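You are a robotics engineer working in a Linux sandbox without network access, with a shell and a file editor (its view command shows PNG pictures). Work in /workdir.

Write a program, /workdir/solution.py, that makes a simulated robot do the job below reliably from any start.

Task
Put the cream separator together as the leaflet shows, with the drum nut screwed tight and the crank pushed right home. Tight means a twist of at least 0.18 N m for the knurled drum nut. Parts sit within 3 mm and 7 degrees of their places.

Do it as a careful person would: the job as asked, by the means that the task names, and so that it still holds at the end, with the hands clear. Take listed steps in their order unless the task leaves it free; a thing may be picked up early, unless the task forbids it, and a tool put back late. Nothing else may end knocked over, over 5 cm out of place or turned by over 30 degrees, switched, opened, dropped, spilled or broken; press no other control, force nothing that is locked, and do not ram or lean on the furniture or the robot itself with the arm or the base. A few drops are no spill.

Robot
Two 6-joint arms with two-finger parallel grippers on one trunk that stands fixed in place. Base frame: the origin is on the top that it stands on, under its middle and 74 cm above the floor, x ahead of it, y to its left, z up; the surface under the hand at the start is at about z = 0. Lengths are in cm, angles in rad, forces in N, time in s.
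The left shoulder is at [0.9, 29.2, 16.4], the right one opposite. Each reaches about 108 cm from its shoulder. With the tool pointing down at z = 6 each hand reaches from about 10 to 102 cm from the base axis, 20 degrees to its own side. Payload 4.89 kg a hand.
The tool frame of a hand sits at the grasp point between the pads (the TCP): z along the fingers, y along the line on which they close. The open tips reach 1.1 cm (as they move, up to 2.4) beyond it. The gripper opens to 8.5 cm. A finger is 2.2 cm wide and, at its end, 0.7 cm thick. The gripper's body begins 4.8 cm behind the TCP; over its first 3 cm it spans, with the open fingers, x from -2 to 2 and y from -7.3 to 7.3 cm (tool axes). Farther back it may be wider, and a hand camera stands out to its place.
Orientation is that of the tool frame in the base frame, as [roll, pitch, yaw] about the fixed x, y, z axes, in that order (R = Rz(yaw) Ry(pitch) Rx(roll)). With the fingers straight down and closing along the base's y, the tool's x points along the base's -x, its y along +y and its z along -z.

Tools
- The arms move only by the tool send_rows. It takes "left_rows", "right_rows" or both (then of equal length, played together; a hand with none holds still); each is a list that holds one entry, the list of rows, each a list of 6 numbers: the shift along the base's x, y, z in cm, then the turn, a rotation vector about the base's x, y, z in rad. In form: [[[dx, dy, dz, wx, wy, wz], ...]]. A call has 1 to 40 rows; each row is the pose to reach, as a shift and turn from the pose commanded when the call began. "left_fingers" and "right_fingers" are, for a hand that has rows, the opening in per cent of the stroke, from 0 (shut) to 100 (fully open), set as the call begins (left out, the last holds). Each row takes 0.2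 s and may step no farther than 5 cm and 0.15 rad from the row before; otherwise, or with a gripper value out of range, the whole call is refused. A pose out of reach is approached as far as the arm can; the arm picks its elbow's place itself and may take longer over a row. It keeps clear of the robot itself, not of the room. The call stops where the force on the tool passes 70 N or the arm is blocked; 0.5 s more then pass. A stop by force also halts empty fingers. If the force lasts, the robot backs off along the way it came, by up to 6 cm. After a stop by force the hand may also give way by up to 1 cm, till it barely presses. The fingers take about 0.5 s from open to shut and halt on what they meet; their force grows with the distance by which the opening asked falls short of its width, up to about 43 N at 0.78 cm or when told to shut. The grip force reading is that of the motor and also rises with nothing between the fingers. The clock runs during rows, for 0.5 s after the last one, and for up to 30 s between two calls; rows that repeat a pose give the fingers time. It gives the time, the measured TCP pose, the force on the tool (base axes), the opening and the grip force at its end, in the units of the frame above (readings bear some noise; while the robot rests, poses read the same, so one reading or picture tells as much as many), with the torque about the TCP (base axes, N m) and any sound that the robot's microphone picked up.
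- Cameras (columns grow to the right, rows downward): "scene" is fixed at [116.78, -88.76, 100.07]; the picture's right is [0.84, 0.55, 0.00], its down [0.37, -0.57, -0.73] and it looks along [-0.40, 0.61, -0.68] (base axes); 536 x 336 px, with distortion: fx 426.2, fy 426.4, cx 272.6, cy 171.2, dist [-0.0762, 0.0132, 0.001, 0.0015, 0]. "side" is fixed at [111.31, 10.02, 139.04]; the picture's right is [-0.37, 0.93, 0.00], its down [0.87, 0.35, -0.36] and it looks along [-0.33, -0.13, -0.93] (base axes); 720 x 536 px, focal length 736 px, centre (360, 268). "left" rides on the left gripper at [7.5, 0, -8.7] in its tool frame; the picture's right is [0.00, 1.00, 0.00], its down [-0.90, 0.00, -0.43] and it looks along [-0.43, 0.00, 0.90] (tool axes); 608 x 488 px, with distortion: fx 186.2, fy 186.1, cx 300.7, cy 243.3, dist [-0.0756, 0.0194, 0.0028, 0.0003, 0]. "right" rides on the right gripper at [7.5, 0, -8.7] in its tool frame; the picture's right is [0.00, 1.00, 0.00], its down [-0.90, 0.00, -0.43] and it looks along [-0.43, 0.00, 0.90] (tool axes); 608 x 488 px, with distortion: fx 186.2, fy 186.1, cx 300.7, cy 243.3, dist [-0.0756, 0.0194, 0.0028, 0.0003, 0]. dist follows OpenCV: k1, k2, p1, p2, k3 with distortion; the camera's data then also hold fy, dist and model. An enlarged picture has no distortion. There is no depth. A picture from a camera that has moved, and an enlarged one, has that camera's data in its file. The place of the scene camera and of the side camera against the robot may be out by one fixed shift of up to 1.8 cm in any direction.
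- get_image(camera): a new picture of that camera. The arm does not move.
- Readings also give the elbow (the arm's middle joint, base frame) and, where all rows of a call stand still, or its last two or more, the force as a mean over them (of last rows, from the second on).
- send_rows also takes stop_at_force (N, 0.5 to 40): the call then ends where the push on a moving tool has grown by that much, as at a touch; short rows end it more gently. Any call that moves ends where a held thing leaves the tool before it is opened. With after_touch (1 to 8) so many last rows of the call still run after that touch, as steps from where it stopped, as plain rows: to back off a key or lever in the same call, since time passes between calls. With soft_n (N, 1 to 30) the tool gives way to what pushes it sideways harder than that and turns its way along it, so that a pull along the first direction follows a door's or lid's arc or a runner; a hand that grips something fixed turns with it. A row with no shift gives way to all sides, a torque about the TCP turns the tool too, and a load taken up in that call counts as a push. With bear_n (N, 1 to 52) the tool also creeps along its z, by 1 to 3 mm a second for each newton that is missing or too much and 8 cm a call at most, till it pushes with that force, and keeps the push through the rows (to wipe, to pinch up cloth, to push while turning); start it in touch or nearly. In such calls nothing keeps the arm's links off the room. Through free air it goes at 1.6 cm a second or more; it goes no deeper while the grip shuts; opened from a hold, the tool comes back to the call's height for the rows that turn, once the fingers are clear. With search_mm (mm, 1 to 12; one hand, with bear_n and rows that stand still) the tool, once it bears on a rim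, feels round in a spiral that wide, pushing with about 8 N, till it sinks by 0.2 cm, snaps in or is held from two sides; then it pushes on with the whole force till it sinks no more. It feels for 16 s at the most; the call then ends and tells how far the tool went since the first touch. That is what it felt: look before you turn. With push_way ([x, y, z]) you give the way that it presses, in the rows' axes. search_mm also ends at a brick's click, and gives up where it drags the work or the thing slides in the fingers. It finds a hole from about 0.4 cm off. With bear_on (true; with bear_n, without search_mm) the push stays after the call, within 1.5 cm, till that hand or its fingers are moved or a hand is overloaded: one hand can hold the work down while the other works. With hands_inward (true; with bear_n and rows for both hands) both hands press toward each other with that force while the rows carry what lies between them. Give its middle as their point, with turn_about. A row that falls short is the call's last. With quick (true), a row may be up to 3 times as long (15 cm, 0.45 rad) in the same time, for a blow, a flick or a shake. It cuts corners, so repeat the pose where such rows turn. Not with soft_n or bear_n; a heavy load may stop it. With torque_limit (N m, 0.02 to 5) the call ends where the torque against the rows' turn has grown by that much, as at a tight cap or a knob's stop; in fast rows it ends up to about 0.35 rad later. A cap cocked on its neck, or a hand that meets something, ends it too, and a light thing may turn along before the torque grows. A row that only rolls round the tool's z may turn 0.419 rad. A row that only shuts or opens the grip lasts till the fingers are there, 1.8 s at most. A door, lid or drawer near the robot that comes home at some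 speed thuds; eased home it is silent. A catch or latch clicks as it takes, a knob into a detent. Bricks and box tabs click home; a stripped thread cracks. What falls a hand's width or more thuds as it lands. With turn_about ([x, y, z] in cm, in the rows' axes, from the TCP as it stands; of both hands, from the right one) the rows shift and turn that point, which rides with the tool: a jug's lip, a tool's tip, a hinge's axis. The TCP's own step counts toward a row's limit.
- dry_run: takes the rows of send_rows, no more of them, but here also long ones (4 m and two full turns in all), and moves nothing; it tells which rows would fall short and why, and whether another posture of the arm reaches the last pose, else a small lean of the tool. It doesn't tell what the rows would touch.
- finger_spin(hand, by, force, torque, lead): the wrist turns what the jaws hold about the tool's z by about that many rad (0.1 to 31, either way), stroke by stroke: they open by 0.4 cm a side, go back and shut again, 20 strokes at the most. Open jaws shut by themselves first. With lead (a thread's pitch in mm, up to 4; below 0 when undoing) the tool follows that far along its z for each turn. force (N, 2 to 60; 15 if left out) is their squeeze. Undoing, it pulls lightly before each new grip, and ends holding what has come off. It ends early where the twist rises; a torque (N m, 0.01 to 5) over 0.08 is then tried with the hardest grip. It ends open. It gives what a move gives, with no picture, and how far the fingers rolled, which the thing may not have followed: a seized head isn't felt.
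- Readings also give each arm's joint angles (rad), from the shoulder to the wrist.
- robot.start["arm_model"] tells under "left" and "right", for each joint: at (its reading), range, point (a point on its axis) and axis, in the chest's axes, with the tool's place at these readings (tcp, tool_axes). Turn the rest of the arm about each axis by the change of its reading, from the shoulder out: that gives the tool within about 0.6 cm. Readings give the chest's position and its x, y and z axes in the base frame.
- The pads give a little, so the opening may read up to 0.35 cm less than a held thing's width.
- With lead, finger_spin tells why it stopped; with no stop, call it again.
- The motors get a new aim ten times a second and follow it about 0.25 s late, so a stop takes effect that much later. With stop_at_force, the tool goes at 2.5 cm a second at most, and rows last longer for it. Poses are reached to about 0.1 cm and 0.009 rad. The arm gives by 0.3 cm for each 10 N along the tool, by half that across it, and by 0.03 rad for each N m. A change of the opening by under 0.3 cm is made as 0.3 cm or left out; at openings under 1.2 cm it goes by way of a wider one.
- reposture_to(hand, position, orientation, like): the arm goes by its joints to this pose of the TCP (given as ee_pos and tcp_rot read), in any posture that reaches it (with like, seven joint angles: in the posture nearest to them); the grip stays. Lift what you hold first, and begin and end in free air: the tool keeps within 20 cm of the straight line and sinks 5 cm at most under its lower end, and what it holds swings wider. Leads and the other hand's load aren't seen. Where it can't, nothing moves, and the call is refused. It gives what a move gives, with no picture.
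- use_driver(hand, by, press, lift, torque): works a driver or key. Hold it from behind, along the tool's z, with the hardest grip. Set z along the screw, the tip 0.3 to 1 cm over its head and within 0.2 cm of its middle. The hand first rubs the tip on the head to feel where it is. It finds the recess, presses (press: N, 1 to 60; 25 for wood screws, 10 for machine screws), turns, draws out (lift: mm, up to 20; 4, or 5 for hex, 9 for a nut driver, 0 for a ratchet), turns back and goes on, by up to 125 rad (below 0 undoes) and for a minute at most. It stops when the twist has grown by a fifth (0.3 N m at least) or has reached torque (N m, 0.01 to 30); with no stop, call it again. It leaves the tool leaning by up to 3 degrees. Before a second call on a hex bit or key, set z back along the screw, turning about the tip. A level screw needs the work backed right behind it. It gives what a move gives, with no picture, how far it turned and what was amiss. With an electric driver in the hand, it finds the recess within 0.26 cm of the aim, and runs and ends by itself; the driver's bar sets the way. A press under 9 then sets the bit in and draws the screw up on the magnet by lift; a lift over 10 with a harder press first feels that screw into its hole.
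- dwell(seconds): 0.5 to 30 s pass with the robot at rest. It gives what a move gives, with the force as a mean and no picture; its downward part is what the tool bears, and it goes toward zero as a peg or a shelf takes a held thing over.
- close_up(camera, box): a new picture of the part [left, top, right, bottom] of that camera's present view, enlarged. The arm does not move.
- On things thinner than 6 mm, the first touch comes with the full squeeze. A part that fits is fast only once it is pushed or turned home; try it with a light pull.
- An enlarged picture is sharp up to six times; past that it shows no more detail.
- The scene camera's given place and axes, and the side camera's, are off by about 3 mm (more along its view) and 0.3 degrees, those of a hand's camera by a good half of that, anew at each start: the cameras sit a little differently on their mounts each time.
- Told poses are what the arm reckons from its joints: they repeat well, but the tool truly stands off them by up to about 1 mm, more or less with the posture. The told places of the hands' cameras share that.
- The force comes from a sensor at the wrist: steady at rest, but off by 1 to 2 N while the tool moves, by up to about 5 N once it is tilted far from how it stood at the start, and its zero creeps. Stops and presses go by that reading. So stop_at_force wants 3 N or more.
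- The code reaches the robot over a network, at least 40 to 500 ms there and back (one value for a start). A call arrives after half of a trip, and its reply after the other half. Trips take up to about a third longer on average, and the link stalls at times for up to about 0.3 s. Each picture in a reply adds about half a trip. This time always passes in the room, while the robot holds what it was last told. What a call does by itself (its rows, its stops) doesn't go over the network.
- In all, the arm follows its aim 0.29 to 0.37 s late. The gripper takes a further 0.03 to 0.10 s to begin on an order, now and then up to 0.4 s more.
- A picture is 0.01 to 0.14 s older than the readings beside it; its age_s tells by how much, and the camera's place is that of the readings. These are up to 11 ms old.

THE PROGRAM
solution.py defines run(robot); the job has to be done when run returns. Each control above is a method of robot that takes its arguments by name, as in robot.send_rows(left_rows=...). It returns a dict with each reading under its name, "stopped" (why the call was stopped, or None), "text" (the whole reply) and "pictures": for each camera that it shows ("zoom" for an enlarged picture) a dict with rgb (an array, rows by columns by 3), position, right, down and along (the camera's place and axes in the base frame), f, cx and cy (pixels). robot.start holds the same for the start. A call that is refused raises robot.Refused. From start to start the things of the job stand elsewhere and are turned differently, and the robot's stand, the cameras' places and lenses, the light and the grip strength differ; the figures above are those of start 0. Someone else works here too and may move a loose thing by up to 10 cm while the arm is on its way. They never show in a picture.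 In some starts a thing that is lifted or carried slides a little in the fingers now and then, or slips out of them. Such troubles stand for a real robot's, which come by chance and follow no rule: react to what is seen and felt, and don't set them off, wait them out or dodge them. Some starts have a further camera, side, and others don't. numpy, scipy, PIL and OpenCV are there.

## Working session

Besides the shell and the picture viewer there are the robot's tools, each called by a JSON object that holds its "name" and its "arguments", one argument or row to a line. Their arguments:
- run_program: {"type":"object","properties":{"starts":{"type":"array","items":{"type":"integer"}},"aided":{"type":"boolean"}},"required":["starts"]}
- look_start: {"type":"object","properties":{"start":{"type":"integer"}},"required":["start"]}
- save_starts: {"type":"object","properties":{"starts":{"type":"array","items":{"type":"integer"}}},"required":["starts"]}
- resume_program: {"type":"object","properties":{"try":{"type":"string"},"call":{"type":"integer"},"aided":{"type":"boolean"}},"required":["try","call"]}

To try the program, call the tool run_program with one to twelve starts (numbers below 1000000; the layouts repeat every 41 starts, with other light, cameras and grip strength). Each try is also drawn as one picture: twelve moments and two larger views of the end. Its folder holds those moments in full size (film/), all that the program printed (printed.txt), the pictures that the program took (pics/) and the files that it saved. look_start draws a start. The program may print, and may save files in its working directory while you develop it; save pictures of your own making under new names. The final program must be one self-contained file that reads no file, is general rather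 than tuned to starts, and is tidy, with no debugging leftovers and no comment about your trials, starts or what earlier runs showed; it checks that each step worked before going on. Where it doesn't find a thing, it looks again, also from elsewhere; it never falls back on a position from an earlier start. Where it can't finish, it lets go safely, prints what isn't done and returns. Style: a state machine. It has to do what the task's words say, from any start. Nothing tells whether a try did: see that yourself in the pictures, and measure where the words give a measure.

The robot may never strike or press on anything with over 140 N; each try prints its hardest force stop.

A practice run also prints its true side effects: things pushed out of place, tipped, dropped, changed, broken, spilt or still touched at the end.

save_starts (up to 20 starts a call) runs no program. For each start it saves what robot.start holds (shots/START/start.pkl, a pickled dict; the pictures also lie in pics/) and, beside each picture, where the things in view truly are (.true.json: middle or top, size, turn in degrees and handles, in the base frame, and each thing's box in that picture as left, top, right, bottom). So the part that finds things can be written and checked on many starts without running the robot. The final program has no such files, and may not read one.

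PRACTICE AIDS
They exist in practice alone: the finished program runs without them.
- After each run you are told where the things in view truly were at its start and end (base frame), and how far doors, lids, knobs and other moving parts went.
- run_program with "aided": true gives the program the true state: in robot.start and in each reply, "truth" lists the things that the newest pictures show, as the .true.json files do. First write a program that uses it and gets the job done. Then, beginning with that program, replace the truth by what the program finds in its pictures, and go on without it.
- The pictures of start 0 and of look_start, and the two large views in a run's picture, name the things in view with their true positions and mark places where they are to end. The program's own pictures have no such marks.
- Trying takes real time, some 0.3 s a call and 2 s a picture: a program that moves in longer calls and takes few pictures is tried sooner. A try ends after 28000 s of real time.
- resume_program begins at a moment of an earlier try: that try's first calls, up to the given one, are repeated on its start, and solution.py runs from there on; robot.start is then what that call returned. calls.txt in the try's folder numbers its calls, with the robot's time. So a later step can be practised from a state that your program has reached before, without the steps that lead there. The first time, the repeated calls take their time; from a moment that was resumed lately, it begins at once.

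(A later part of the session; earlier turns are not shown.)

```bash
cd /workdir/dev; cat c_vis.py f_find.py
```

```text
# ------------------------------------------------------------------ vision

class View:
    """An enlarged picture (these have no distortion) and the place of its camera."""

    def __init__(self, picture, correction=None, known=None):
        self.rgb = np.ascontiguousarray(picture["rgb"])
        right, along = unit(picture["right"]), unit(picture["along"])
        right = unit(right - along * (right @ along))
        self.camera = Pose(picture["position"], np.c_[right, np.cross(along, right), along])
        if correction is not None:
            self.camera = self.camera @ correction
        self.f, self.centre = float(picture["f"]), np.array([picture["cx"], picture["cy"]], float) - PIXEL_MIDDLE
        self.size = np.array(self.rgb.shape[1::-1])
        self.known = np.ones(self.rgb.shape[:2], bool) if known is None else known
        self.blinds = []  # shapes and poses that hide a part of the picture
        self.tone = cv2.GaussianBlur(np.sqrt(self.rgb.astype(np.float32) + 8), (0, 0), 0.8)
        slope = np.linalg.norm(self.tone[::4, 2::4] - self.tone[::4, :-2:4], axis=2) / 2
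        self.grain = float(np.quantile(slope[self.known[::4, 2::4]], 0.4)) + 0.02

    @property
    def eye(self):
        return self.camera.p

    def project(self, points):
        q = (np.asarray(points, float) - self.camera.p) @ self.camera.R
        return self.centre + self.f * q[..., :2] / np.maximum(q[..., 2:], 1e-3)

    def rays(self, pixels):
        q = (np.asarray(pixels, float) - self.centre) / self.f
        return np.concatenate([q, np.ones_like(q[..., :1])], -1) @ self.camera.R.T

    def on_plane(self, pixels, height):
        rays = self.rays(pixels)
        return self.eye + rays * (height - self.eye[2]) / rays[..., 2:]

    def scale(self, point):
        """Pixels to the cm at this point."""
        return self.f / max((point - self.eye) @ self.camera.axis, 1.0)

    def shows(self, pixels, margin=3):
        inside = ((pixels >= margin) & (pixels <= self.size - 1 - margin)).all(axis=-1)
        column, row = np.clip(pixels, 0, self.size - 1).astype(int).T
        return inside & self.known[row, column]

    def sample(self, image, pixels):
        pixels = np.asarray(pixels, np.float32)
        flat = pixels.reshape(len(pixels), -1, 2)
        values = cv2.remap(image, flat, None, cv2.INTER_LINEAR, borderMode=cv2.BORDER_REPLICATE)
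        return values.reshape(pixels.shape[:-1] + image.shape[2:])

    def edge_profiles(self, pixels, normals, reach):
        """How clear an edge is (0 to 1) at each whole step of -reach..reach pixels along the normals."""
        along = normals[:, ::-1] * [1, -1]
        grid = (pixels[:, None, None] + np.arange(-reach - 2, reach + 3)[:, None, None] * normals[:, None, None]
                + np.array([-2.0, 0.0, 2.0])[:, None] * along[:, None, None])
        tone = self.sample(self.tone, grid)
        mean = tone.mean(axis=2)
        across = np.linalg.norm(mean[:, 2:] - mean[:, :-2], axis=2) / 2
        lengthwise = np.linalg.norm(tone[:, 1:-1, 2] - tone[:, 1:-1, 0], axis=2) / 4
        before, here, after = across[:, :-2], across[:, 1:-1], across[:, 2:]
        peak = (here > before) & (here >= after)
        offset = np.arange(-reach, reach + 1) + 0.5 * (after - before) / np.maximum(2 * here - before - after, 1e-6) * peak
        strength = np.maximum(here - 1.5 * lengthwise[:, 1:-1] - self.grain, 0)
        return offset, peak * strength / (strength + 2.5 * self.grain)


PIXEL_MIDDLE = 0.5


class Fit:
    """A shape's pose, with the share of its edges that the pictures confirm."""

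    def __init__(self, pose, support=0.0, count=0):
        self.pose, self.support, self.count = pose, support, count


def seen_edges(shape, pose, view, others):
    return shape.edges(pose, view.eye, max(6.0 / view.scale(pose(shape.middle)), 0.12), [*view.blinds, *others])


def edge_terms(shape, pose, view, blur, model):
    """Pairs a shape's edges with the picture's: world points, pixel normals, offsets, weights and matches."""
    scale = view.scale(pose(shape.middle))
    points, ways = model
    world = pose(points)
    pixels = view.project(world)
    normals = unit(view.project(world + 0.01 * ways @ pose.R.T) - pixels)[:, ::-1] * [1, -1]
    inside = view.shows(pixels)
    if inside.sum() < 4:
        return None
    world, pixels, normals = world[inside], pixels[inside], normals[inside]
    sigma = max(blur * scale, 0.9)
    offset, clear = view.edge_profiles(pixels, normals, int(np.ceil(2.5 * sigma)))
    like = clear * np.exp(-0.5 * (offset / sigma) ** 2)
    total = like.sum(axis=1)
    return world, normals, (like * offset).sum(axis=1) / (total + 1e-9), total / (total + 0.25) / sigma ** 2, like.max(axis=1)


def pixel_slopes(view, world, normals):
    """How far each point's image moves along its normal for a shift of the point."""
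    q = (world - view.eye) @ view.camera.R
    slopes = np.c_[normals, -(normals * q[:, :2]).sum(axis=1) / q[:, 2]] * (view.f / q[:, 2:])
    return slopes @ view.camera.R.T


def fit_shape(shape, pose, views, free, others=(), blurs=(0.2, 0.1, 0.05, 0.025), frame=np.eye(3)):
    """Moves a shape till its edges lie on those of the pictures.

    free gives how far the pose is in doubt: three shifts and three turns in the axes of frame.
    """
    start, free = pose, np.asarray(free, float)
    support, count = 0.0, 0
    for blur in blurs:
        models = [seen_edges(shape, pose, view, others) for view in views]
        for _ in range(6):
            drift = np.r_[(pose.p - start.p) @ frame, rotvec_of(pose.R @ start.R.T) @ frame] / np.maximum(free, 1e-9)
            H, g, likes = np.eye(6), -drift * (free > 0), [np.zeros(0)]
            for view, model in zip(views, models):
                terms = edge_terms(shape, pose, view, blur, model)
                if terms:
                    world, normals, offset, weight, like = terms
                    slopes = pixel_slopes(view, world, normals)
                    J = np.c_[slopes @ frame, np.cross(world - pose.p, slopes) @ frame] * free
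                    H, g = H + 0.25 * (J.T * weight) @ J, g + 0.25 * J.T @ (weight * offset)
                    likes.append(like)
            step = 1.4 * np.linalg.solve(H, g) * free
            pose = pose.shifted(frame @ step[:3]).turned(turn(frame @ step[3:]))
            likes = np.concatenate(likes)
            support, count = float(likes.mean()) if len(likes) else 0.0, len(likes)
            if np.linalg.norm(step[:3]) + shape.radius * np.linalg.norm(step[3:]) < 0.04 * blur:
                break
    return Fit(pose, support, count)


def calibrate(shape, pose, views):
    """Finds how a hand's camera truly sits on its mount, from views of one thing that stands level."""
    free = np.array([0.5, 0.5, 0.03, 0, 0, 0.05, 0.2, 0.2, 0.3, 0.004, 0.004, 0.004])
    told, total, correction = [view.camera for view in views], np.zeros(12), Pose()
    for blur in np.repeat([0.25, 0.15, 0.08, 0.04, 0.025], 4):
        H, g = np.eye(12), -total
        for view in views:
            terms = edge_terms(shape, pose, view, blur, seen_edges(shape, pose, view, ()))
            if terms:
                world, normals, offset, weight, _ = terms
                slopes, R = pixel_slopes(view, world, normals), view.camera.R
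                J = np.c_[slopes, np.cross(world - pose.p, slopes), -slopes @ R, -np.cross(world - view.eye, slopes) @ R]
                H, g = H + 0.02 * ((J * free).T * weight) @ (J * free), g + 0.02 * (J * free).T @ (weight * offset)
        step = np.linalg.solve(H, g)
        total, step = total + step, step * free
        pose, correction = pose.shifted(step[:3]).turned(turn(step[3:6])), correction @ Pose(step[6:9], turn(step[9:]))
        for view, camera in zip(views, told):
            view.camera = camera @ correction
    return pose, correction



# ----------------------------------------------------------------- finding

CELL = 0.28  # the step of the search over the bench
BINS = 12  # edge directions told apart
LEVELS = (0.0, 0.8, 1.7)  # of the bench, the tray and the pegs' shoulders


class TopView(View):
    """Pictures taken from one place, joined into one that looks straight down. scale holds at this height."""

    def __init__(self, views, height=0.0, area=None, scale=14.0):
        eye = views[0].eye
        if area is None:
            area = np.vstack([view.on_plane(view.size * [[0, 0], [0, 1], [1, 0], [1, 1]], height)[:, :2] for view in views])
        low, high = np.maximum(area.min(axis=0), eye[:2] - 42), np.minimum(area.max(axis=0), eye[:2] + 42)
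        size = ((high - low)[::-1] * scale).astype(int)
        grid = np.stack(np.meshgrid(np.arange(size[0]), np.arange(size[1])), -1)
        ground = np.concatenate([low + grid[..., ::-1] / scale, np.full(grid.shape[:2] + (1,), height)], -1)
        total, weights = np.zeros(grid.shape[:2] + (3,), np.float32), np.zeros(grid.shape[:2], np.float32)
        for view in views:
            pixels = view.project(ground).astype(np.float32)
            weight = np.clip(np.minimum(pixels, view.size - 1 - pixels).min(axis=2), 0, 30).astype(np.float32) ** 2
            weight *= view.shows(pixels, 0)
            smooth = cv2.GaussianBlur(view.rgb, (0, 0), max(0.35 * view.scale(ground.mean(axis=(0, 1))) / scale - 0.5, 0.01))
            total += weight[..., None] * cv2.remap(smooth, pixels, None, cv2.INTER_CUBIC, borderMode=cv2.BORDER_REPLICATE)
            weights += weight
        rgb = (total / np.maximum(weights, 1e-6)[..., None]).astype(np.uint8)
        cx, cy = (eye[:2] - low)[::-1] * scale + PIXEL_MIDDLE
        super().__init__(dict(rgb=rgb, position=eye, right=Y, along=-Z, f=scale * (eye[2] - height), cx=cx, cy=cy),
                         known=weights > 9)
        self.blinds = views[0].blinds

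    def evidence(self):
        """For each direction, how clear the nearest edge is (0 to 254); 255 where the picture shows nothing."""
        gx, gy = (cv2.Sobel(self.tone, cv2.CV_32F, *order, scale=1 / 8) for order in ((1, 0), (0, 1)))
        xx, yy, xy = (gx * gx).sum(2), (gy * gy).sum(2), (gx * gy).sum(2)
        angle, size = 0.5 * np.arctan2(2 * xy, xx - yy), np.sqrt(np.hypot(xx - yy, 2 * xy))
        grid = np.stack(np.meshgrid(np.arange(self.size[0]), np.arange(self.size[1])), -1)
        across = np.stack([np.cos(angle), np.sin(angle)], -1)
        peak = (size >= self.sample(size, grid + across)) & (size >= self.sample(size, grid - across))
        strength = np.maximum(size - 1.5 * self.grain, 0) * peak
        clear = strength / (strength + 3 * self.grain)
        blind = cv2.erode(np.pad(self.known[1:-1, 1:-1], 1).astype(np.uint8), np.ones((9, 9))) == 0
        maps = []
        for k in range(BINS):
            aligned = clear * np.exp(-0.5 * (wrap(angle - k * np.pi / BINS, np.pi) / 0.22) ** 2)
            spread = cv2.blur(cv2.dilate(aligned.astype(np.float32), np.ones((5, 5))), (3, 3))
            maps.append(np.where(blind, 255, spread * 254).astype(np.uint8))
        return np.array(maps)

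    def without(self, things):
        """This picture, less what these things cover; for the leaflet that takes in its easel."""
        rest, known = copy.copy(self), self.known.astype(np.uint8)
        for thing in things:
            solids = [thing.pose(piece.place(piece.skin(1.0))) for piece in thing.shape.pieces]
            if thing.part is leaflet:
                solids = [np.vstack([solids[0] * [1, 1, top] + 1.5 * side * Y for top in (0, 1) for side in (-1, 1)])]
            for solid in solids:
                cv2.fillConvexPoly(known, cv2.convexHull(self.project(solid).astype(np.int32)), 0)
        rest.known = known > 0
        rest.__dict__.pop("evidence", None)
        return rest

    def scores(self, shape, pose, xs, ys):
        """How well the shape's edges show with it shifted to each x and y; NaN where too much of it is out of view."""
        pose = Pose([xs.mean(), ys.mean(), pose.p[2]], pose.R)
        points, ways = shape.edges(pose, self.eye, max(shape.radius / 14, 0.3))
        keep = np.linspace(0, len(points) - 1, min(len(points), 160 if shape.radius > 15 else 90)).astype(int)
        world, ways = pose(points[keep]), ways[keep] @ pose.R.T
        along = self.project(world + 0.01 * ways) - self.project(world)
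        bins = np.round(np.arctan2(-along[:, 0], along[:, 1]) * BINS / np.pi).astype(int) % BINS
        gain = self.f / (self.eye[2] - world[:, 2:])
        rows = self.centre[1] + gain * (world[:, :1] + xs - pose.p[0] - self.eye[0])
        columns = self.centre[0] + gain * (world[:, 1:2] + ys - pose.p[1] - self.eye[1])
        rows = np.clip(rows + 0.5, 0, self.size[1] - 1).astype(np.int32) + (bins[:, None] * self.size[1]).astype(np.int32)
        columns = np.clip(columns + 0.5, 0, self.size[0] - 1).astype(np.int32)
        values = self.evidence.take((rows * np.int32(self.size[0]))[:, :, None] + columns[:, None, :])
        blind = (values == 255).sum(axis=0, dtype=np.int32)
        total, count = values.sum(axis=0, dtype=np.int32) - 255 * blind, len(keep) - blind
        return np.where(count > (0.3 if shape.radius > 15 else 0.55) * len(keep), total / 254 / (count + 0.1 * blind + 1e-9), np.nan)


def resting(shape, R, level=0.0):
    """The pose with these axes whose lowest point is at this level."""
    return Pose(Z * (level - (shape.hull @ R[2]).min()), R)


def rests(part, thorough):
    """The turns in which to look for a part."""
    if part in FIXTURES:
        return [turn(Z * yaw) for yaw in np.radians(np.arange(-40, 41, 2) if thorough else np.arange(-7.5, 8, 1.5))]
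    tilts = part.tilts
    if thorough and part not in (stand, stopper):
        tilts = np.union1d(tilts, np.radians([0, 22, 45, 68, 90, 112, 135, 158, 180]))
    found = []
    for tilt in tilts:
        lying = abs(np.sin(tilt)) > 0.1
        period = FULL if lying else 0 if part.core else part.period
        reach = np.linalg.norm(((part.shape.hull - part.shape.middle) @ turn(X * tilt).T)[:, :2], axis=1).max()
        count = int(np.clip(period * reach / 0.6, 1, 36))
        found += [turn(Z * period * k / count) @ turn(X * tilt) for k in range(count)]
    return found


def scan(part, views, area, thorough):
    """The likeliest poses of a part in an area (two corners), best first."""
    shape, peaks = part.core or part.shape, []
    xs, ys = (np.arange(low, high, CELL) for low, high in zip(*area))
    tiles = [(i, j) for i in np.array_split(np.arange(len(xs)), len(xs) // 90 + 1)
             for j in np.array_split(np.arange(len(ys)), len(ys) // 90 + 1)]
    levels = LEVELS[:1 if part in FIXTURES or part is stand else 3 if part in (seal, disc, brass_cone) or thorough else 2]
    for R in rests(part, thorough):
        pose, maps = resting(shape, R, np.mean(levels)), []
        for view in views:
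            maps.append(np.full((len(xs), len(ys)), np.nan, np.float32))
            for i, j in tiles:
                maps[-1][np.ix_(i, j)] = view.scores(shape, pose, xs[i], ys[j])
        middle = pose(shape.middle)
        for level in levels:
            shifted, rise = [], level - np.mean(levels)
            for view, scores in zip(views, maps):
                gain = rise / (view.eye[2] - middle[2] - rise)
                shift = gain * (np.array([xs[0], ys[0]]) + middle[:2] - view.eye[:2]) / CELL
                warp = np.array([[1 + gain, 0, shift[1]], [0, 1 + gain, shift[0]]])
                shifted.append(cv2.warpAffine(scores, warp, scores.shape[::-1], borderValue=np.nan,
                                              flags=cv2.INTER_NEAREST | cv2.WARP_INVERSE_MAP))
            joint = np.nansum(shifted, axis=0) / (np.isfinite(shifted).sum(axis=0) + 0.15).astype(np.float32)
            i, j = np.nonzero((joint >= cv2.dilate(joint, np.ones((7, 7)))) & (joint > 0.15))
            for k in np.argsort(-joint[i, j])[:3 * part.count + 4]:
                peaks.append((joint[i[k], j[k]], pose.shifted([xs[i[k]], ys[j[k]], rise])))
    found = []
    for score, pose in sorted(peaks, key=lambda peak: -peak[0]):
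        if all(np.linalg.norm((pose(shape.middle) - other(shape.middle))[:2]) > 1.2 or (pose.axis @ other.axis) < 0.8
               or (part.period and not part.core and abs(pose.R[:, 0] @ other.R[:, 0]) < 0.8) for other in found):
            found.append(pose)
            if len(found) >= 2 * part.count + 8:
                break
    return found


def colour_fits(part, pose, views):
    """Whether the pictures show the part's colour where it would stand."""
    samples, usual = [], np.median([np.median(view.rgb[::8, ::8].max(axis=2)[view.known[::8, ::8]]) for view in views])
    for view in views:
        points = pose(part.shape.points[::max(len(part.shape.points) // 250, 1)])
        seen = ~part.shape.hides(pose, points + 0.05 * unit(view.eye - points), view.eye)
        pixels = view.project(points[seen] * 0.9 + 0.1 * pose(part.shape.middle))
        pixels = pixels[view.shows(pixels)]
        if len(pixels):
            samples.append(view.sample(view.rgb, pixels).reshape(-1, 3))
    if not samples:
        return False
    r, g, b = np.vstack(samples).T + 6.0
    red, yellow = np.median((r - g) / r), np.median((g - b) / g)
    plain, shade = red < 0.3 and yellow < 0.36, np.quantile(r, 0.3) / usual
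    return {"plain": plain, "dark": plain and shade < 0.8, "brass": yellow > 0.4, "red": red > 0.3 and red > yellow,
            "any": True}[part.colour]


def stands_out(shape, pose, views):
    """How much less warm in colour (0 to 1) a fixture's outline is than the wooden bench beside it."""
    inner, outer, reach = [], [], np.ones((21, 21))
    for view in views:
        mask = cv2.fillConvexPoly(np.zeros(view.known.shape, np.uint8), cv2.convexHull(view.project(pose(shape.hull)).astype(np.int32)), 1)
        for found, ring in ((inner, mask > cv2.erode(mask, reach)), (outer, mask < cv2.dilate(mask, reach))):
            r, _, b = view.rgb[ring & view.known].T + 6.0
            found += list((r - b) / (r + b))
    return float(np.clip((np.mean(outer) - np.mean(inner)) / 0.25, 0, 1)) if inner and outer else 0.0


class Thing:
    """One thing on the bench."""

    def __init__(self, part, pose, support=1.0):
        self.part, self.shape, self.pose, self.support = part, part.shape, pose, support

    @property
    def middle(self):
        return self.pose(self.shape.middle)

    @property
    def points(self):
        return self.pose(self.shape.points)

    @property
    def bottom(self):
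        return float(self.pose(self.shape.hull)[:, 2].min())

    @property
    def top(self):
        return float(self.pose(self.shape.hull)[:, 2].max())

    def footprint(self):
        return set(map(tuple, np.floor(self.points[:, :2] / 0.7).astype(int).tolist()))


def best_turn(part, pose, views):
    """The pose turned about its axis to where the part's edges show best."""
    turned = [pose @ Pose(R=turn(Z * yaw)) for yaw in np.arange(0, part.period, 0.1)]
    return max(turned, key=lambda p: np.nansum([view.scores(part.shape, p, p.p[:1], p.p[1:2]) for view in views]))


def refine(part, pose, views, free=(0.4, 0.4, 0.4, 0.15, 0.15, 0.15)):
    """Fits a pose that the scan has found."""
    if part.core:
        pose = best_turn(part, fit_shape(part.core, pose, views, (0.4, 0.4, 0.1, 0, 0, 0), blurs=(0.25, 0.12)).pose, views)
    if part in FIXTURES or part is stand:
        pose, free = Pose(pose.p * [1, 1, 0], pose.R), (0.4, 0.4, 0.03, 0, 0, 0.03)
    fit = fit_shape(part.shape, pose, views, free, blurs=(0.3, 0.15, 0.07))
    return Thing(part, fit.pose, fit.support * (stands_out(part.shape, fit.pose, views) if part in FIXTURES else 1))


def candidates(wanted, views, area, taken, thorough):
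    """What in an area may be one of the wanted things (one entry for each)."""
    found = []
    for part in dict.fromkeys(wanted):
        poses = [pose for pose in scan(part, views, area, thorough) if colour_fits(part, pose, views)]
        found += [refine(part, pose, views) for pose in poses[:2 * wanted.count(part) + 3 + 5 * thorough]]
    for holder in [thing.pose(HOLDER) for thing in taken if thing.part is tray and stopper in wanted]:
        if (area[0] < holder[:2]).all() and (holder[:2] < area[1]).all():
            pose = best_turn(stopper, Pose(holder), views)
            found.append(refine(stopper, pose, views, (0.2, 0.2, 0.02, 0.02, 0.02, 0.15)))
    return found


def best_of(things, wanted, taken, support):
    """The best-supported of these things that are wanted and leave room for each other and for those taken."""
    wanted, chosen = list(wanted), []
    covered = [thing.footprint() for thing in taken if thing.part not in FIXTURES]
    for thing in sorted(things, key=lambda thing: -thing.support):
        ground = thing.footprint()
        if (thing.part in wanted and thing.support > support and -0.8 < thing.bottom < 4
                and all(len(ground & other) < 0.45 * min(len(ground), len(other)) for other in covered)):
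            wanted.remove(thing.part)
            chosen.append(thing)
            covered += [] if thing.part in FIXTURES else [ground]
    return chosen


def find(wanted, sights, taken=(), rounds=((False, 0.5), (False, 0.33), (True, 0.33))):
    """Looks for the wanted things in sights (pairs of views and an area), each round in what is still unexplained."""
    wanted, found = list(wanted), []
    for thorough, support in rounds:
        known = [thing for thing in [*taken, *found] if thing.part not in (tray, mat, pedestal)]
        seen = [thing for views, area in sights if wanted
                for thing in candidates(wanted, [view.without(known) for view in views], area, taken, thorough)]
        for thing in best_of(seen, wanted, known, support):
            wanted.remove(thing.part)
            found.append(thing)
    return found
```

```bash
cd /workdir/dev; cat d_arm.py e_hand.py
```

```text
# -------------------------------------------------------------------- arms

class Arm:
    """An arm's kinematics, from the model that the robot gives."""

    JOINTS = [0, 1, 3, 4, 5, 6]

    def __init__(self, start, side):
        model = start["arm_model"][side]
        chest = Pose(start["chest position"], np.transpose(start["chest axes"]))
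        self.home = np.array(model["at"])[self.JOINTS]
        self.low, self.high = np.array(model["range"])[self.JOINTS].T
        self.points = chest(np.array(model["point"])[self.JOINTS])
        self.axes = unit(np.array(model["axis"])[self.JOINTS]) @ chest.R.T
        axes = Rotation.from_matrix(np.transpose(model["tool_axes"])).as_matrix()
        self.tool = chest @ Pose(model["tcp"], axes)

    def chain(self, joints):
        """The joints' points and axes, and the tool's pose."""
        R, shift, points, axes = np.eye(3), np.zeros(3), [], []
        for point, axis, angle in zip(self.points, self.axes, joints - self.home):
            points.append(R @ point + shift)
            axes.append(R @ axis)
            R = R @ turn(axis * angle)
            shift = points[-1] - R @ point
        return np.array(points), np.array(axes), Pose(shift, R) @ self.tool

    def solve(self, goal, seed=None):
        """Joint angles for a pose of the tool, with the elbow up, or None."""
        if seed is None:
            upright_goal = Pose(goal.p - 24 * goal.axis - 24 * Z, swing(goal.axis, -Z) @ goal.R)
            seed = self.home.copy()
            swung = heading(upright_goal.p - self.points[0]) - heading(self.tool.p - self.points[0])
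            seed[0] += swung * self.axes[0, 2]
            seed[5] += (upright_goal.yaw - self.tool.yaw - swung) * self.axes[5, 2]
        joints = np.array(seed, float)
        for _ in range(25):
            points, axes, tool = self.chain(joints)
            error = np.r_[(goal.p - tool.p) / 30, cv2.Rodrigues(goal.R @ tool.R.T)[0].ravel()]
            if np.abs(error).max() < 1e-3:
                joints[5] = wrap(joints[5])
                inside = (joints > self.low + 0.06).all() and (joints < self.high - 0.06).all()
                sound = joints[2] > 0.35 and np.sin(joints[4]) * np.sign(self.home[4]) > 0.3
                return joints if inside and sound else None
            J = np.c_[np.cross(axes, tool.p - points) / 30, axes].T
            step = np.linalg.solve(J.T @ J + 1e-4 * np.eye(6), J.T @ error)
            joints += step / max(1.0, np.abs(step).max() / 0.5)
        return None

    def links(self, joints):
        """Spheres (middles, radii) that cover the arm from its shoulder to the gripper's body."""
        (base, shoulder, elbow, wrist1, wrist2, flange), _, tool = self.chain(joints)
        side = unit(shoulder - base)
        forearm, wrist3 = elbow - 13.1 * side, flange - 10 * tool.axis
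        capsules = [(base, shoulder + 2 * side, 6), (shoulder, elbow, 5), (elbow + side, forearm + 2 * side, 5.5),
                    (forearm, wrist1, 4.2), (wrist1 - 2 * side, wrist2, 4.5), (wrist2, wrist3, 4.5),
                    (wrist3 - 2 * tool.axis, flange, 4.4)]
        spheres = np.vstack([np.c_[np.linspace(a, b, n), np.full(n, radius)] for a, b, radius in capsules
                             for n in [int(np.linalg.norm(b - a) / 2.5) + 2]])
        return spheres[:, :3], spheres[:, 3]



class Hand:
    """One arm with its gripper and camera."""

    def __init__(self, link, side):
        self.link, self.side = link, side
        start = link.robot.start
        self.arm = Arm(start, side)
        picture = start["pictures"][side]
        self.lens = float(picture["f"]), np.array([picture["cx"], picture["cy"]]), np.array(picture["rgb"].shape[1::-1])
        self.mount = self.pose.inv() @ View(picture).camera
        self.correction = Pose()  # of the camera's place on its mount
        self.held = None  # the thing in the fingers
        self.hold = Pose()  # its pose in the tool's frame
        self.slipped = False  # whether the robot has felt it leave the fingers

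    def reading(self, name):
        return np.array(self.link.last[f"{self.side}_{name}"], float)

    @property
    def pose(self):
        return Pose(self.reading("ee_pos"), Rotation.from_euler("xyz", self.reading("tcp_rot")).as_matrix())

    @property
    def joints(self):
        return self.reading("joint angles")[Arm.JOINTS]

    @property
    def opening(self):
        return float(self.reading("gripper_width"))

    @property
    def force(self):
        return self.reading("mean force" if f"{self.side}_mean force" in self.link.last else "contact_force")

    @property
    def camera(self):
        return self.pose @ self.mount @ self.correction

    @property
    def blinds(self):
        """What of this arm may hide things from a camera."""
        return [(gripper(self.opening), self.pose), (Balls(*self.arm.links(self.joints)), Pose())]

    @property
    def load(self):
        """The pose of the held thing."""
        return self.pose @ self.hold

    def play(self, poses, opening=None, **options):
        """Sends poses as rows. Gives why the hand stopped early, or None."""
        if opening is not None:
            options[f"{self.side}_fingers"] = float(np.clip(opening / 8.5 * 100, 0, 100))
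        start = self.pose
        while poses:
            rows = []
            for pose in poses[:40]:
                w = rotvec_of(pose.R @ start.R.T)
                if rows and np.linalg.norm(w) > 2.9:
                    break
                rows.append([float(v) for v in np.r_[pose.p - start.p, w]])
            stopped = self.link.call("send_rows", **{f"{self.side}_rows": [rows]}, **options)["stopped"]
            if stopped:
                self.slipped |= "left the tool" in stopped
                return stopped
            poses, start = poses[len(rows):], poses[len(rows) - 1]
        return None

    def move(self, *legs, step=4.0, opening=None, **options):
        """Goes through legs, each a pose or a list of poses, easing off at the end of each."""
        poses, here = [], self.pose
        for leg in legs:
            poses += eased([here] + (leg if isinstance(leg, list) else [leg]), step)
            here = poses[-1]
        return self.play(poses + [here], opening, **options)

    def creep(self, goal, way, marks=(), force=4.0):
        """Goes to goal against the direction way till the tool meets something; slowly at the end and at marks."""
        left = float((self.pose.p - goal.p) @ way)
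        poses = eased([self.pose, goal.shifted(way * left)], 0.6)
        while left > 0:
            slow = min(abs(left - mark) for mark in (0, *marks))
            left = max(left - np.clip(slow - 0.35, 0.1, 0.45), 0)
            poses.append(goal.shifted(way * left))
        return self.play(poses + [goal], stop_at_force=force)

    def bear(self, way, force, rows=5, **options):
        """Presses along way with this force."""
        return self.play([self.pose] * rows, bear_n=force, push_way=[float(v) for v in way], **options)

    def fingers(self, opening):
        return self.play([self.pose] * 3, opening)

    def look(self, points, margin=1.0):
        """An enlarged picture that takes in these points."""
        f, centre, size = self.lens
        q = self.camera.inv()(np.atleast_2d(points))
        depth = np.maximum(q[:, 2:], 3.0)
        pixels, pad = centre + f * q[:, :2] / depth, f * margin / depth
        low, high = np.clip((pixels - pad).min(axis=0), 0, size), np.clip((pixels + pad).max(axis=0), 0, size)
        half = size / 2 * np.clip(((high - low) / size).max(), 1 / 6, 1)
        middle = np.clip((low + high) / 2, half, size - half)
        box = [int(round(v)) for v in np.r_[middle - half, middle + half]]
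        view = View(self.link.call("close_up", camera=self.side, box=box)["pictures"]["zoom"], self.correction)
        view.blinds = self.blinds[:1]
        return view


class Onlooker:
    """The fixed scene camera. Its told place is off, so each picture is lined up on the machine."""

    def __init__(self, link):
        self.link, self.whole = link, View(link.robot.start["pictures"]["scene"])
        self.error = None  # by how much things seem shifted

    def look(self, point, machine, blinds, others=()):
        """A list of one enlarged picture round a point near the machine, or of none if it can't be lined up."""
        half = self.whole.size / 12
        middle = np.clip(self.whole.project(point + (0 if self.error is None else self.error)), half, self.whole.size - half)
        box = [int(round(v)) for v in np.r_[middle - half, middle + half]]
        view = View(self.link.call("close_up", camera="scene", box=box)["pictures"]["zoom"])
        told, steps = view.camera, np.arange(-2.8, 2.9, 0.4)

        def line_up(error, free, blurs):
            view.camera, view.blinds = told.shifted(-error), blinds
            fit = fit_shape(machine.shape, machine.pose, [view], np.r_[free, 0, 0, 0], others, blurs, told.R)
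            return fit.support * (fit.count > 60), error + fit.pose.p - machine.pose.p

        errors = [self.error]
        if self.error is None:
            errors = [told.R @ (a, b, 0) for a in steps for b in steps]
            errors = sorted(errors, key=lambda error: -line_up(error, (0, 0, 0), (0.15,))[0])[:6]
        support, error = max((line_up(error, (0.2, 0.2, 0.3), (0.15, 0.08, 0.04)) for error in errors), key=lambda fit: fit[0])
        if support < 0.25:
            return []
        view.camera, self.error = told.shifted(-error), error
        return [view]


def pointing_down(position, yaw=0.0):
    return Pose(position, turn(Z * yaw) @ DOWN)


def eased(path, step, turn_step=0.13):
    """Poses for rows along a path, with short rows at both ends."""
    lengths = [max(np.linalg.norm(b.p - a.p) / step, np.linalg.norm(rotvec_of(b.R @ a.R.T)) / turn_step, 1e-6)
               for a, b in zip(path, path[1:])]
    marks = np.r_[0, np.cumsum(lengths)]
    for count in range(1, 400):
        speeds = np.minimum(np.minimum(np.arange(count) + 1, count - np.arange(count)) * 0.34, 1)
        if speeds.sum() >= marks[-1]:
            break
    poses = []
    for mark in np.cumsum(speeds) / speeds.sum() * marks[-1]:
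        i = min(np.searchsorted(marks, mark), len(lengths)) - 1
        poses.append(path[i].toward(path[i + 1], (mark - marks[i]) / lengths[i]))
    return poses


class Link:
    """The connection to the robot; keeps the newest readings."""

    def __init__(self, robot):
        self.robot, self.last = robot, robot.start

    def call(self, control, **arguments):
        reply = getattr(self.robot, control)(**arguments)
        self.last = reply if "left_ee_pos" in reply else {**self.last, **reply}
        return reply
```

```bash
cd /workdir/dev; cat g_plan.py
```

```text
# ---------------------------------------------------------------- planning

STEEPEST = np.radians(76)  # the tool's greatest lean from the vertical


class Space:
    """The room that the things and the other arm leave to a hand."""

    def __init__(self, hand, other_arm, other_joints, things):
        self.hand, self.arm = hand, hand.arm
        self.slabs = [(thing.pose, thing.shape.pieces[0]) for thing in things if thing.part in (tray, mat)]
        clouds = [thing.points[thing.shape.points[:, 2] > 1] if thing.part in (tray, mat) else thing.points
                  for thing in things if thing.part is not leaflet]
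        solid = np.vstack([*clouds, -100 * Z])
        paper = np.vstack([*[thing.points[::3] for thing in things if thing.part is leaflet], -100 * Z])
        self.points = np.vstack([solid, paper])
        self.tree, self.solid, self.paper = cKDTree(self.points), cKDTree(solid), cKDTree(paper)
        self.other, self.other_radii = other_arm.links(other_joints)
        hand_points = other_arm.chain(other_joints)[2](gripper(8.5).points[::100])
        self.other = np.vstack([self.other, hand_points])
        self.other_radii = np.r_[self.other_radii, np.ones(len(hand_points))]

    def floor(self, points, margin=0.3):
        """The height of the bench, the tray or the mat under each point."""
        height = np.zeros(len(points))
        for pose, slab in self.slabs:
            local = pose.inv()(points)[:, :2]
            inside = ((local > slab.low[:2] - margin) & (local < slab.high[:2] + margin)).all(axis=1)
            height[inside] = slab.high[2]
        return height

    def headroom(self, points):
        """How far the lowest of these points is over what lies under it."""
        low = points[points[:, 2] < points[:, 2].min() + 1]
        return float((low[:, 2] - self.floor(low)).min())

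    def gripper_room(self, tool, opening):
        """The least distance from the gripper to a thing, up to 1."""
        shape = gripper(opening)
        near = tool.inv()(self.points[self.tree.query_ball_point(tool(shape.middle), shape.radius + 1)])
        near = near[((near > shape.hull.min(axis=0) - 1) & (near < shape.hull.max(axis=0) + 1)).all(axis=1)]
        return float(shape.distance(Pose(), near).min(initial=1.0))

    def room(self, points):
        """The least distance from these points to a thing, the bench or the other arm, up to 3."""
        things = self.tree.query(points, distance_upper_bound=3)[0].min()
        arm = (np.linalg.norm(points[::12, None] - self.other, axis=2) - self.other_radii).min() - 3
        return min(things, self.headroom(points), arm, 3.0)

    def arm_room(self, joints):
        """The least room round the arm's links, and how far the upper arm, if it stands steep, brushes the leaflet aside."""
        middles, radii = self.arm.links(joints)
        other = (np.linalg.norm(middles[:, None] - self.other, axis=2) - self.other_radii).min(axis=1) - 3
        paper, steep = self.paper.query(middles)[0] - 0.5, (radii >= 5) & (joints[1] < 0.6)
        room = np.min([self.solid.query(middles)[0], other, middles[:, 2] - 0.8, np.where(steep, np.inf, paper)], axis=0)
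        return float((room - radii).min()), float(np.max(radii - paper, initial=0, where=steep))

    def posture(self, tool, shifts, sweep=0.0):
        """The joints for a pose that the arm can take and leave by these shifts, and what the posture costs; or None."""
        joints = self.arm.solve(tool)
        if joints is None or joints[5] + sweep > self.arm.high[5] - 0.1:
            return None
        shifted = [self.arm.solve(tool.shifted(shift), joints) for shift in shifts]
        if any(other is None for other in shifted):
            return None
        rooms, brushes = zip(*[self.arm_room(other) for other in [joints, *shifted]])
        spare = np.minimum(joints - self.arm.low, self.arm.high - joints).min()
        stretch = crowding(joints[2] - 0.35, 0.5) + crowding(abs(np.sin(joints[4])) - 0.3, 0.3)
        cost = crowding(min(rooms), 4) + 1.2 * max(brushes) + crowding(spare, 0.5) + stretch
        return (joints, cost) if min(rooms) > 1.0 and max(brushes) < 7 else None


def crowding(room, wanted):
    """What it costs to have less room than wanted."""
    return 3 * np.maximum(1 - room / wanted, 0) ** 2


def lean_of(tool):
    return np.pi - tool.tilt


class Plan:
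    """A pose for a hand's tool and what it costs, with the joints for it, the grip and the thing's pose in the tool."""

    def __init__(self, cost, hand, tool, joints, grip=None, hold=None):
        self.cost, self.hand, self.tool, self.joints, self.grip, self.hold = cost, hand, tool, joints, grip, hold


def plan_release(space, grip, hold, poses, back, joints, sweep=0.0, good=0.0):
    """The best of these poses in which to let a held thing go. It comes to them from back (a vector) away."""
    tools = [pose @ hold.inv() for pose in poses]
    start, best = space.arm.chain(joints)[2], None
    tools.sort(key=lambda tool: np.linalg.norm(rotvec_of(tool.R @ start.R.T)))
    for tool in tools:
        if lean_of(tool) > STEEPEST or space.headroom(tool(gripper(grip.open).hull)) < 0.05:
            continue
        posture = space.posture(tool, [back + 2 * Z, 5 * grip.way_out(tool)], sweep)
        if posture is None:
            continue
        cost = posture[1] + 0.08 * np.abs(posture[0] - joints).sum() + 0.3 * lean_of(tool)
        if best and cost >= best.cost:
            continue
        shifts = [0.3 * unit(back), 0.35 * back, 0.7 * back, back, 3 * grip.way_out(tool)]
        room = min(space.gripper_room(tool.shifted(shift), grip.open) for shift in shifts)
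        cost += crowding(room, 0.5)
        if room > 0.08 and (best is None or cost < best.cost):
            best = Plan(cost, space.hand, tool, posture[0], grip, hold)
            if cost < good:
                break
    return best


def plan_seating(space, grip, hold, step, machine, joints, good=0.0):
    """How to bring a held part to its place on the machine (a pose). One that is to be turned is held end on."""
    if step.sweep and hold.axis[2] > -0.99:
        return None
    drop = step.drop + grip.drop
    seat = machine @ step.seat.shifted(step.way * drop)
    poses = [seat @ Pose(R=turn(Z * yaw)) for yaw in np.arange(0, FULL - 0.01, step.part.period or np.pi / 8)]
    return plan_release(space, grip, hold, poses, machine.R @ step.way * (step.travel - drop), joints, step.sweep, good)


def plan_push(space, point, way, back):
    """How to push with the shut fingers' tips on a point, against the level direction way, from back away."""
    tips, plans = gripper(0.0).points[gripper(0.0).points[:, 2] > tip_reach(0.0) - 0.1], []
    for lean, aside, roll in itertools.product((0.3, 0.6, 0.9), (0, 0.6, -0.6, 1.2, -1.2), range(4)):
        tool = Pose(R=turn(Z * (heading(way) + aside)) @ turn(Y * lean) @ DOWN @ turn(Z * roll * np.pi / 2))
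        depth = tool(tips) @ way
        tool = tool.shifted(point - tool(tips)[depth < depth.min() + 0.05].mean(axis=0))
        posture = space.posture(tool, [way * back, way * back + 2 * Z])
        if posture and space.gripper_room(tool.shifted(way * 0.5), 0.0) > 0.6:
            moves = 0.1 * np.abs(posture[0] - space.hand.joints).sum()
            plans.append(Plan(posture[1] + abs(lean - 0.6) + abs(aside) + 0.3 * (roll % 2) + moves, space.hand, tool, posture[0]))
    return min(plans, key=lambda plan: plan.cost, default=None)


def free_spots(space, thing, bench):
    """A few flat places with room for this thing, each with its cost. bench outlines what is known of the bench."""
    low, high = bench.min(axis=0), bench.max(axis=0)
    spots = np.stack(np.meshgrid(np.arange(low[0], high[0], 2), np.arange(low[1], high[1], 2), [0.0]), -1).reshape(-1, 3)
    planes, reach = ConvexHull(bench).equations, min(thing.shape.radius, 4)
    spots[:, 2] = space.floor(spots, reach + 1)
    room = cKDTree(space.points[:, :2]).query(spots[:, :2])[0] - reach
    usable = ((spots[:, :2] @ planes[:, :2].T + planes[:, 2]) < -reach - 2).all(axis=1) & (room > 1.5)
    usable &= spots[:, 2] == space.floor(spots, -reach - 1)
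    overhead = space.tree.query(spots + 18 * Z)[0]
    costs = 0.02 * np.linalg.norm(spots - thing.middle, axis=1) + 0.5 * (crowding(room, 7) + crowding(overhead, 22))
    chosen = []
    for i in np.flatnonzero(usable)[np.argsort(costs[usable])]:
        if len(chosen) < 7 and all(np.linalg.norm(spots[i] - other) > 9 for other, _ in chosen):
            chosen.append((spots[i], costs[i]))
    return chosen


def grasps(thing, grips):
    """The poses of the tool that may take a thing as it lies, each with its cost and grip."""
    pose = thing.pose
    if thing.part.period == 0 and pose.tilt > 0.05:
        pose = pose @ Pose(R=turn(Z * heading(np.cross(pose.R.T @ Z, Z))))
    for grip in grips:
        for cost, local in grip.holds:
            tool = pose @ local
            if lean_of(tool) < STEEPEST - 0.08 and abs(tool.R[2, 1]) < 0.45:
                yield cost + lean_of(tool) ** 2 + 2 * abs(tool.R[2, 1]), tool, grip


def plan_grasp(space, thing, tool, grip):
    """The plan to take a thing with the tool at this pose, or None if there is no room for it."""
    out = grip.way_out(tool)
    if min(space.headroom(tool(gripper(w).hull)) for w in (grip.open, grip.width)) < 0.04:
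        return None
    if min(gripper(grip.open).distance(tool.shifted(out * d), thing.points).min() for d in (0, 1, 2.5)) < 0.03:
        return None
    room = min(space.gripper_room(tool.shifted(shift), grip.open) for shift in (0 * out, 2 * out, 4 * out, 2.5 * Z))
    posture = space.posture(tool, [6 * Z, 6 * out]) if room > 0.12 else None
    if posture is None:
        return None
    cost = crowding(room, 1.0) + posture[1] + 0.05 * abs(posture[0][5] - space.hand.joints[5])
    return Plan(cost, space.hand, tool, posture[0], grip, tool.inv() @ thing.pose)


class Handling:
    """A search for a cheap chain of grasps and set-downs that brings a part to its place on the machine.

    Each branch is a generator that yields what it expects the whole chain to cost before it does more work; the
    branch that expects least goes on.
    """

    DETOUR = 8.0  # what a set-down and a new grasp cost
    FAIR = 1.5  # a set-down or a later grasp that costs less than this is followed up at once

    def __init__(self, spaces, step, machine, spots):
        self.spaces, self.step, self.part, self.machine, self.spots = spaces, step, step.part, machine, spots
        self.queue, self.order, self.visited, self.seatings = [], itertools.count(), set(), {}
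        self.chain, self.cost = None, np.inf
        self.aside = None  # some way to put the part down

    def advance(self, branch):
        expected = next(branch, None)
        if expected is not None:
            heapq.heappush(self.queue, (expected, next(self.order), branch))

    def solve(self):
        """The first plan of the chain, or None."""
        for _ in range(40000):
            if self.queue and not self.chain:
                self.advance(heapq.heappop(self.queue)[2])
        return self.chain and self.chain[0]

    def key(self, space, hold):
        return (space, *np.round(np.r_[hold.p, hold.axis, hold.R[:, 0] * bool(self.part.period)], 2))

    def seating(self, space, grip, hold):
        """What it costs to bring the part to its place, held like this."""
        key = self.key(space, hold)
        if key not in self.seatings:
            plan = plan_seating(space, grip, hold, self.step, self.machine, space.hand.joints, good=0.5)
            self.seatings[key] = plan.cost if plan else np.inf
        return self.seatings[key]

    def outlooks(self):
        """For each of the part's rests, the least that it costs to go on from there."""
        least = []
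        for R in self.part.rests:
            lying, best = Thing(self.part, resting(self.part.shape, R)), 2 * self.DETOUR
            for cost, tool, grip in sorted(grasps(lying, self.part.grips), key=lambda grasp: grasp[0]):
                if cost < best and tool(gripper(grip.open).hull)[:, 2].min() > 0:
                    best = min(best, *[cost + self.seating(space, grip, tool.inv() @ lying.pose) for space in self.spaces])
            least.append(best)
        return np.minimum(least, min(least) + self.DETOUR)

    def take(self, space, thing, grips, cost=0.0, chain=(), shunned=()):
        """Adds the ways to take a thing with one hand. Those like a shunned pose of the tool cost more."""
        for more, tool, grip in grasps(thing, grips):
            more += 1.5 * sum(np.trace(tool.R @ other.R.T) > 2.75 for other in shunned)
            self.advance(self.grasp(space, thing, tool, grip, cost + more, chain))

    def grasp(self, space, thing, tool, grip, cost, chain):
        yield cost
        seating = self.seating(space, grip, tool.inv() @ thing.pose)
        ahead = seating if seating < np.inf else self.DETOUR
        yield cost + ahead
        plan = plan_grasp(space, thing, tool, grip)
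        if plan:
            cost, chain = cost + plan.cost - self.FAIR * bool(chain), (*chain, plan)
            yield cost + ahead - 0.25
            if seating < np.inf:
                self.chain, self.cost = chain, cost + seating
            else:
                self.put(space, grip, plan.hold, cost, chain)

    def put(self, space, grip, hold, cost=0.0, chain=()):
        """Adds the ways to put the held part down in one of its rests. It may topple the last of the way."""
        if self.key(space, hold) in self.visited:
            return
        self.visited.add(self.key(space, hold))
        for rank, rest in enumerate(self.part.rests):
            fingers = rest @ hold.R[2]
            lean = np.arccos(np.clip(-fingers[2], -1, 1))
            for topple in {max(lean - limit, 0) for limit in np.radians([58, 70]) if lean - limit <= self.part.rights}:
                R = turn(unit(np.cross(fingers, -Z)) * topple) @ rest
                for (spot, more), yaw in itertools.product(self.spots, np.arange(12) * FULL / 12):
                    more += self.DETOUR + 3 * topple + 5 * max(lean - topple - 1.02, 0)
                    self.advance(self.release(space, grip, hold, rank, R, spot, yaw, cost + more, chain))

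    def release(self, space, grip, hold, rank, R, spot, yaw, cost, chain):
        yield cost + self.outlooks[rank]
        place, shape = (rank, *spot, yaw * bool(self.part.period)), self.part.shape
        if place in self.visited:
            return
        held, lying = (resting(shape, turn(Z * yaw) @ axes, gap) for axes, gap in ((R, 0.15), (self.part.rests[rank], 0)))
        held, lying = (pose.shifted(spot - pose(shape.middle) * [1, 1, 0]) for pose in (held, lying))
        plan = plan_release(space, grip, hold, [held], 3 * Z, chain[-1].joints if chain else space.hand.joints)
        if plan:
            cost, self.aside = cost + plan.cost - self.FAIR, self.aside or plan
            yield cost + self.outlooks[rank]
            if place not in self.visited:
                self.visited.add(place)
                for taker in self.spaces:
                    self.take(taker, Thing(self.part, lying), self.part.grips, cost + 0.5 * (taker is not space), (*chain, plan))


def plan_route(space, goal, opening, joints=None):
    """Legs that take the hand, and what it holds, up, across and down to goal by the lowest clear way; or None."""
    hand, arm = space.hand, space.arm
    joints = arm.solve(goal, joints)
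    if joints is None:
        return None
    allowed = max(space.arm_room(end)[1] for end in (hand.joints, joints)) + 0.5
    body = gripper(max(opening, hand.opening)).points[::7]
    if hand.held:
        body = np.vstack([body, hand.hold(hand.held.shape.points[::3])])

    def corners(pose, seed):
        for rise in (0, 2, 4.5, 8, 12, 17, 23, 30):
            corner = pose.shifted(Z * rise)
            seed = arm.solve(corner, seed)
            if seed is None or (rise and space.arm_room(seed)[0] < 0):
                return
            if space.room(corner(body)) > 0.5:
                yield rise, corner, seed

    def across(first, last):
        (_, a, from_joints), (_, b, to_joints) = first, last
        count = int(max(np.linalg.norm(b.p - a.p) / 2, np.abs(to_joints - from_joints).max() / 0.15)) + 2
        between = np.linspace(from_joints, to_joints, count + 1)[1:-1]
        poses = [arm.chain(joints)[2] for joints in between]
        for i in sorted(range(len(poses)), key=lambda i: (i % 4, abs(i - count / 2))):
            from_ends = min(np.linalg.norm(poses[i].p - end.p) + 8 * np.linalg.norm(rotvec_of(poses[i].R @ end.R.T))
                            for end in (a, b))
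            room, brush = space.arm_room(between[i])
            if space.room(poses[i](body)) < min(0.4 + 0.3 * from_ends, 2) or room < 0.3 or brush > allowed:
                return None
        return [*poses, b]

    pairs = itertools.product(corners(hand.pose, hand.joints), corners(goal, joints))
    for first, last in sorted(pairs, key=lambda pair: pair[0][0] + pair[1][0]):
        path = across(first, last)
        if path:
            return [first[1]] * (first[0] > 0) + [path] + [goal] * (last[0] > 0)
    return None
```

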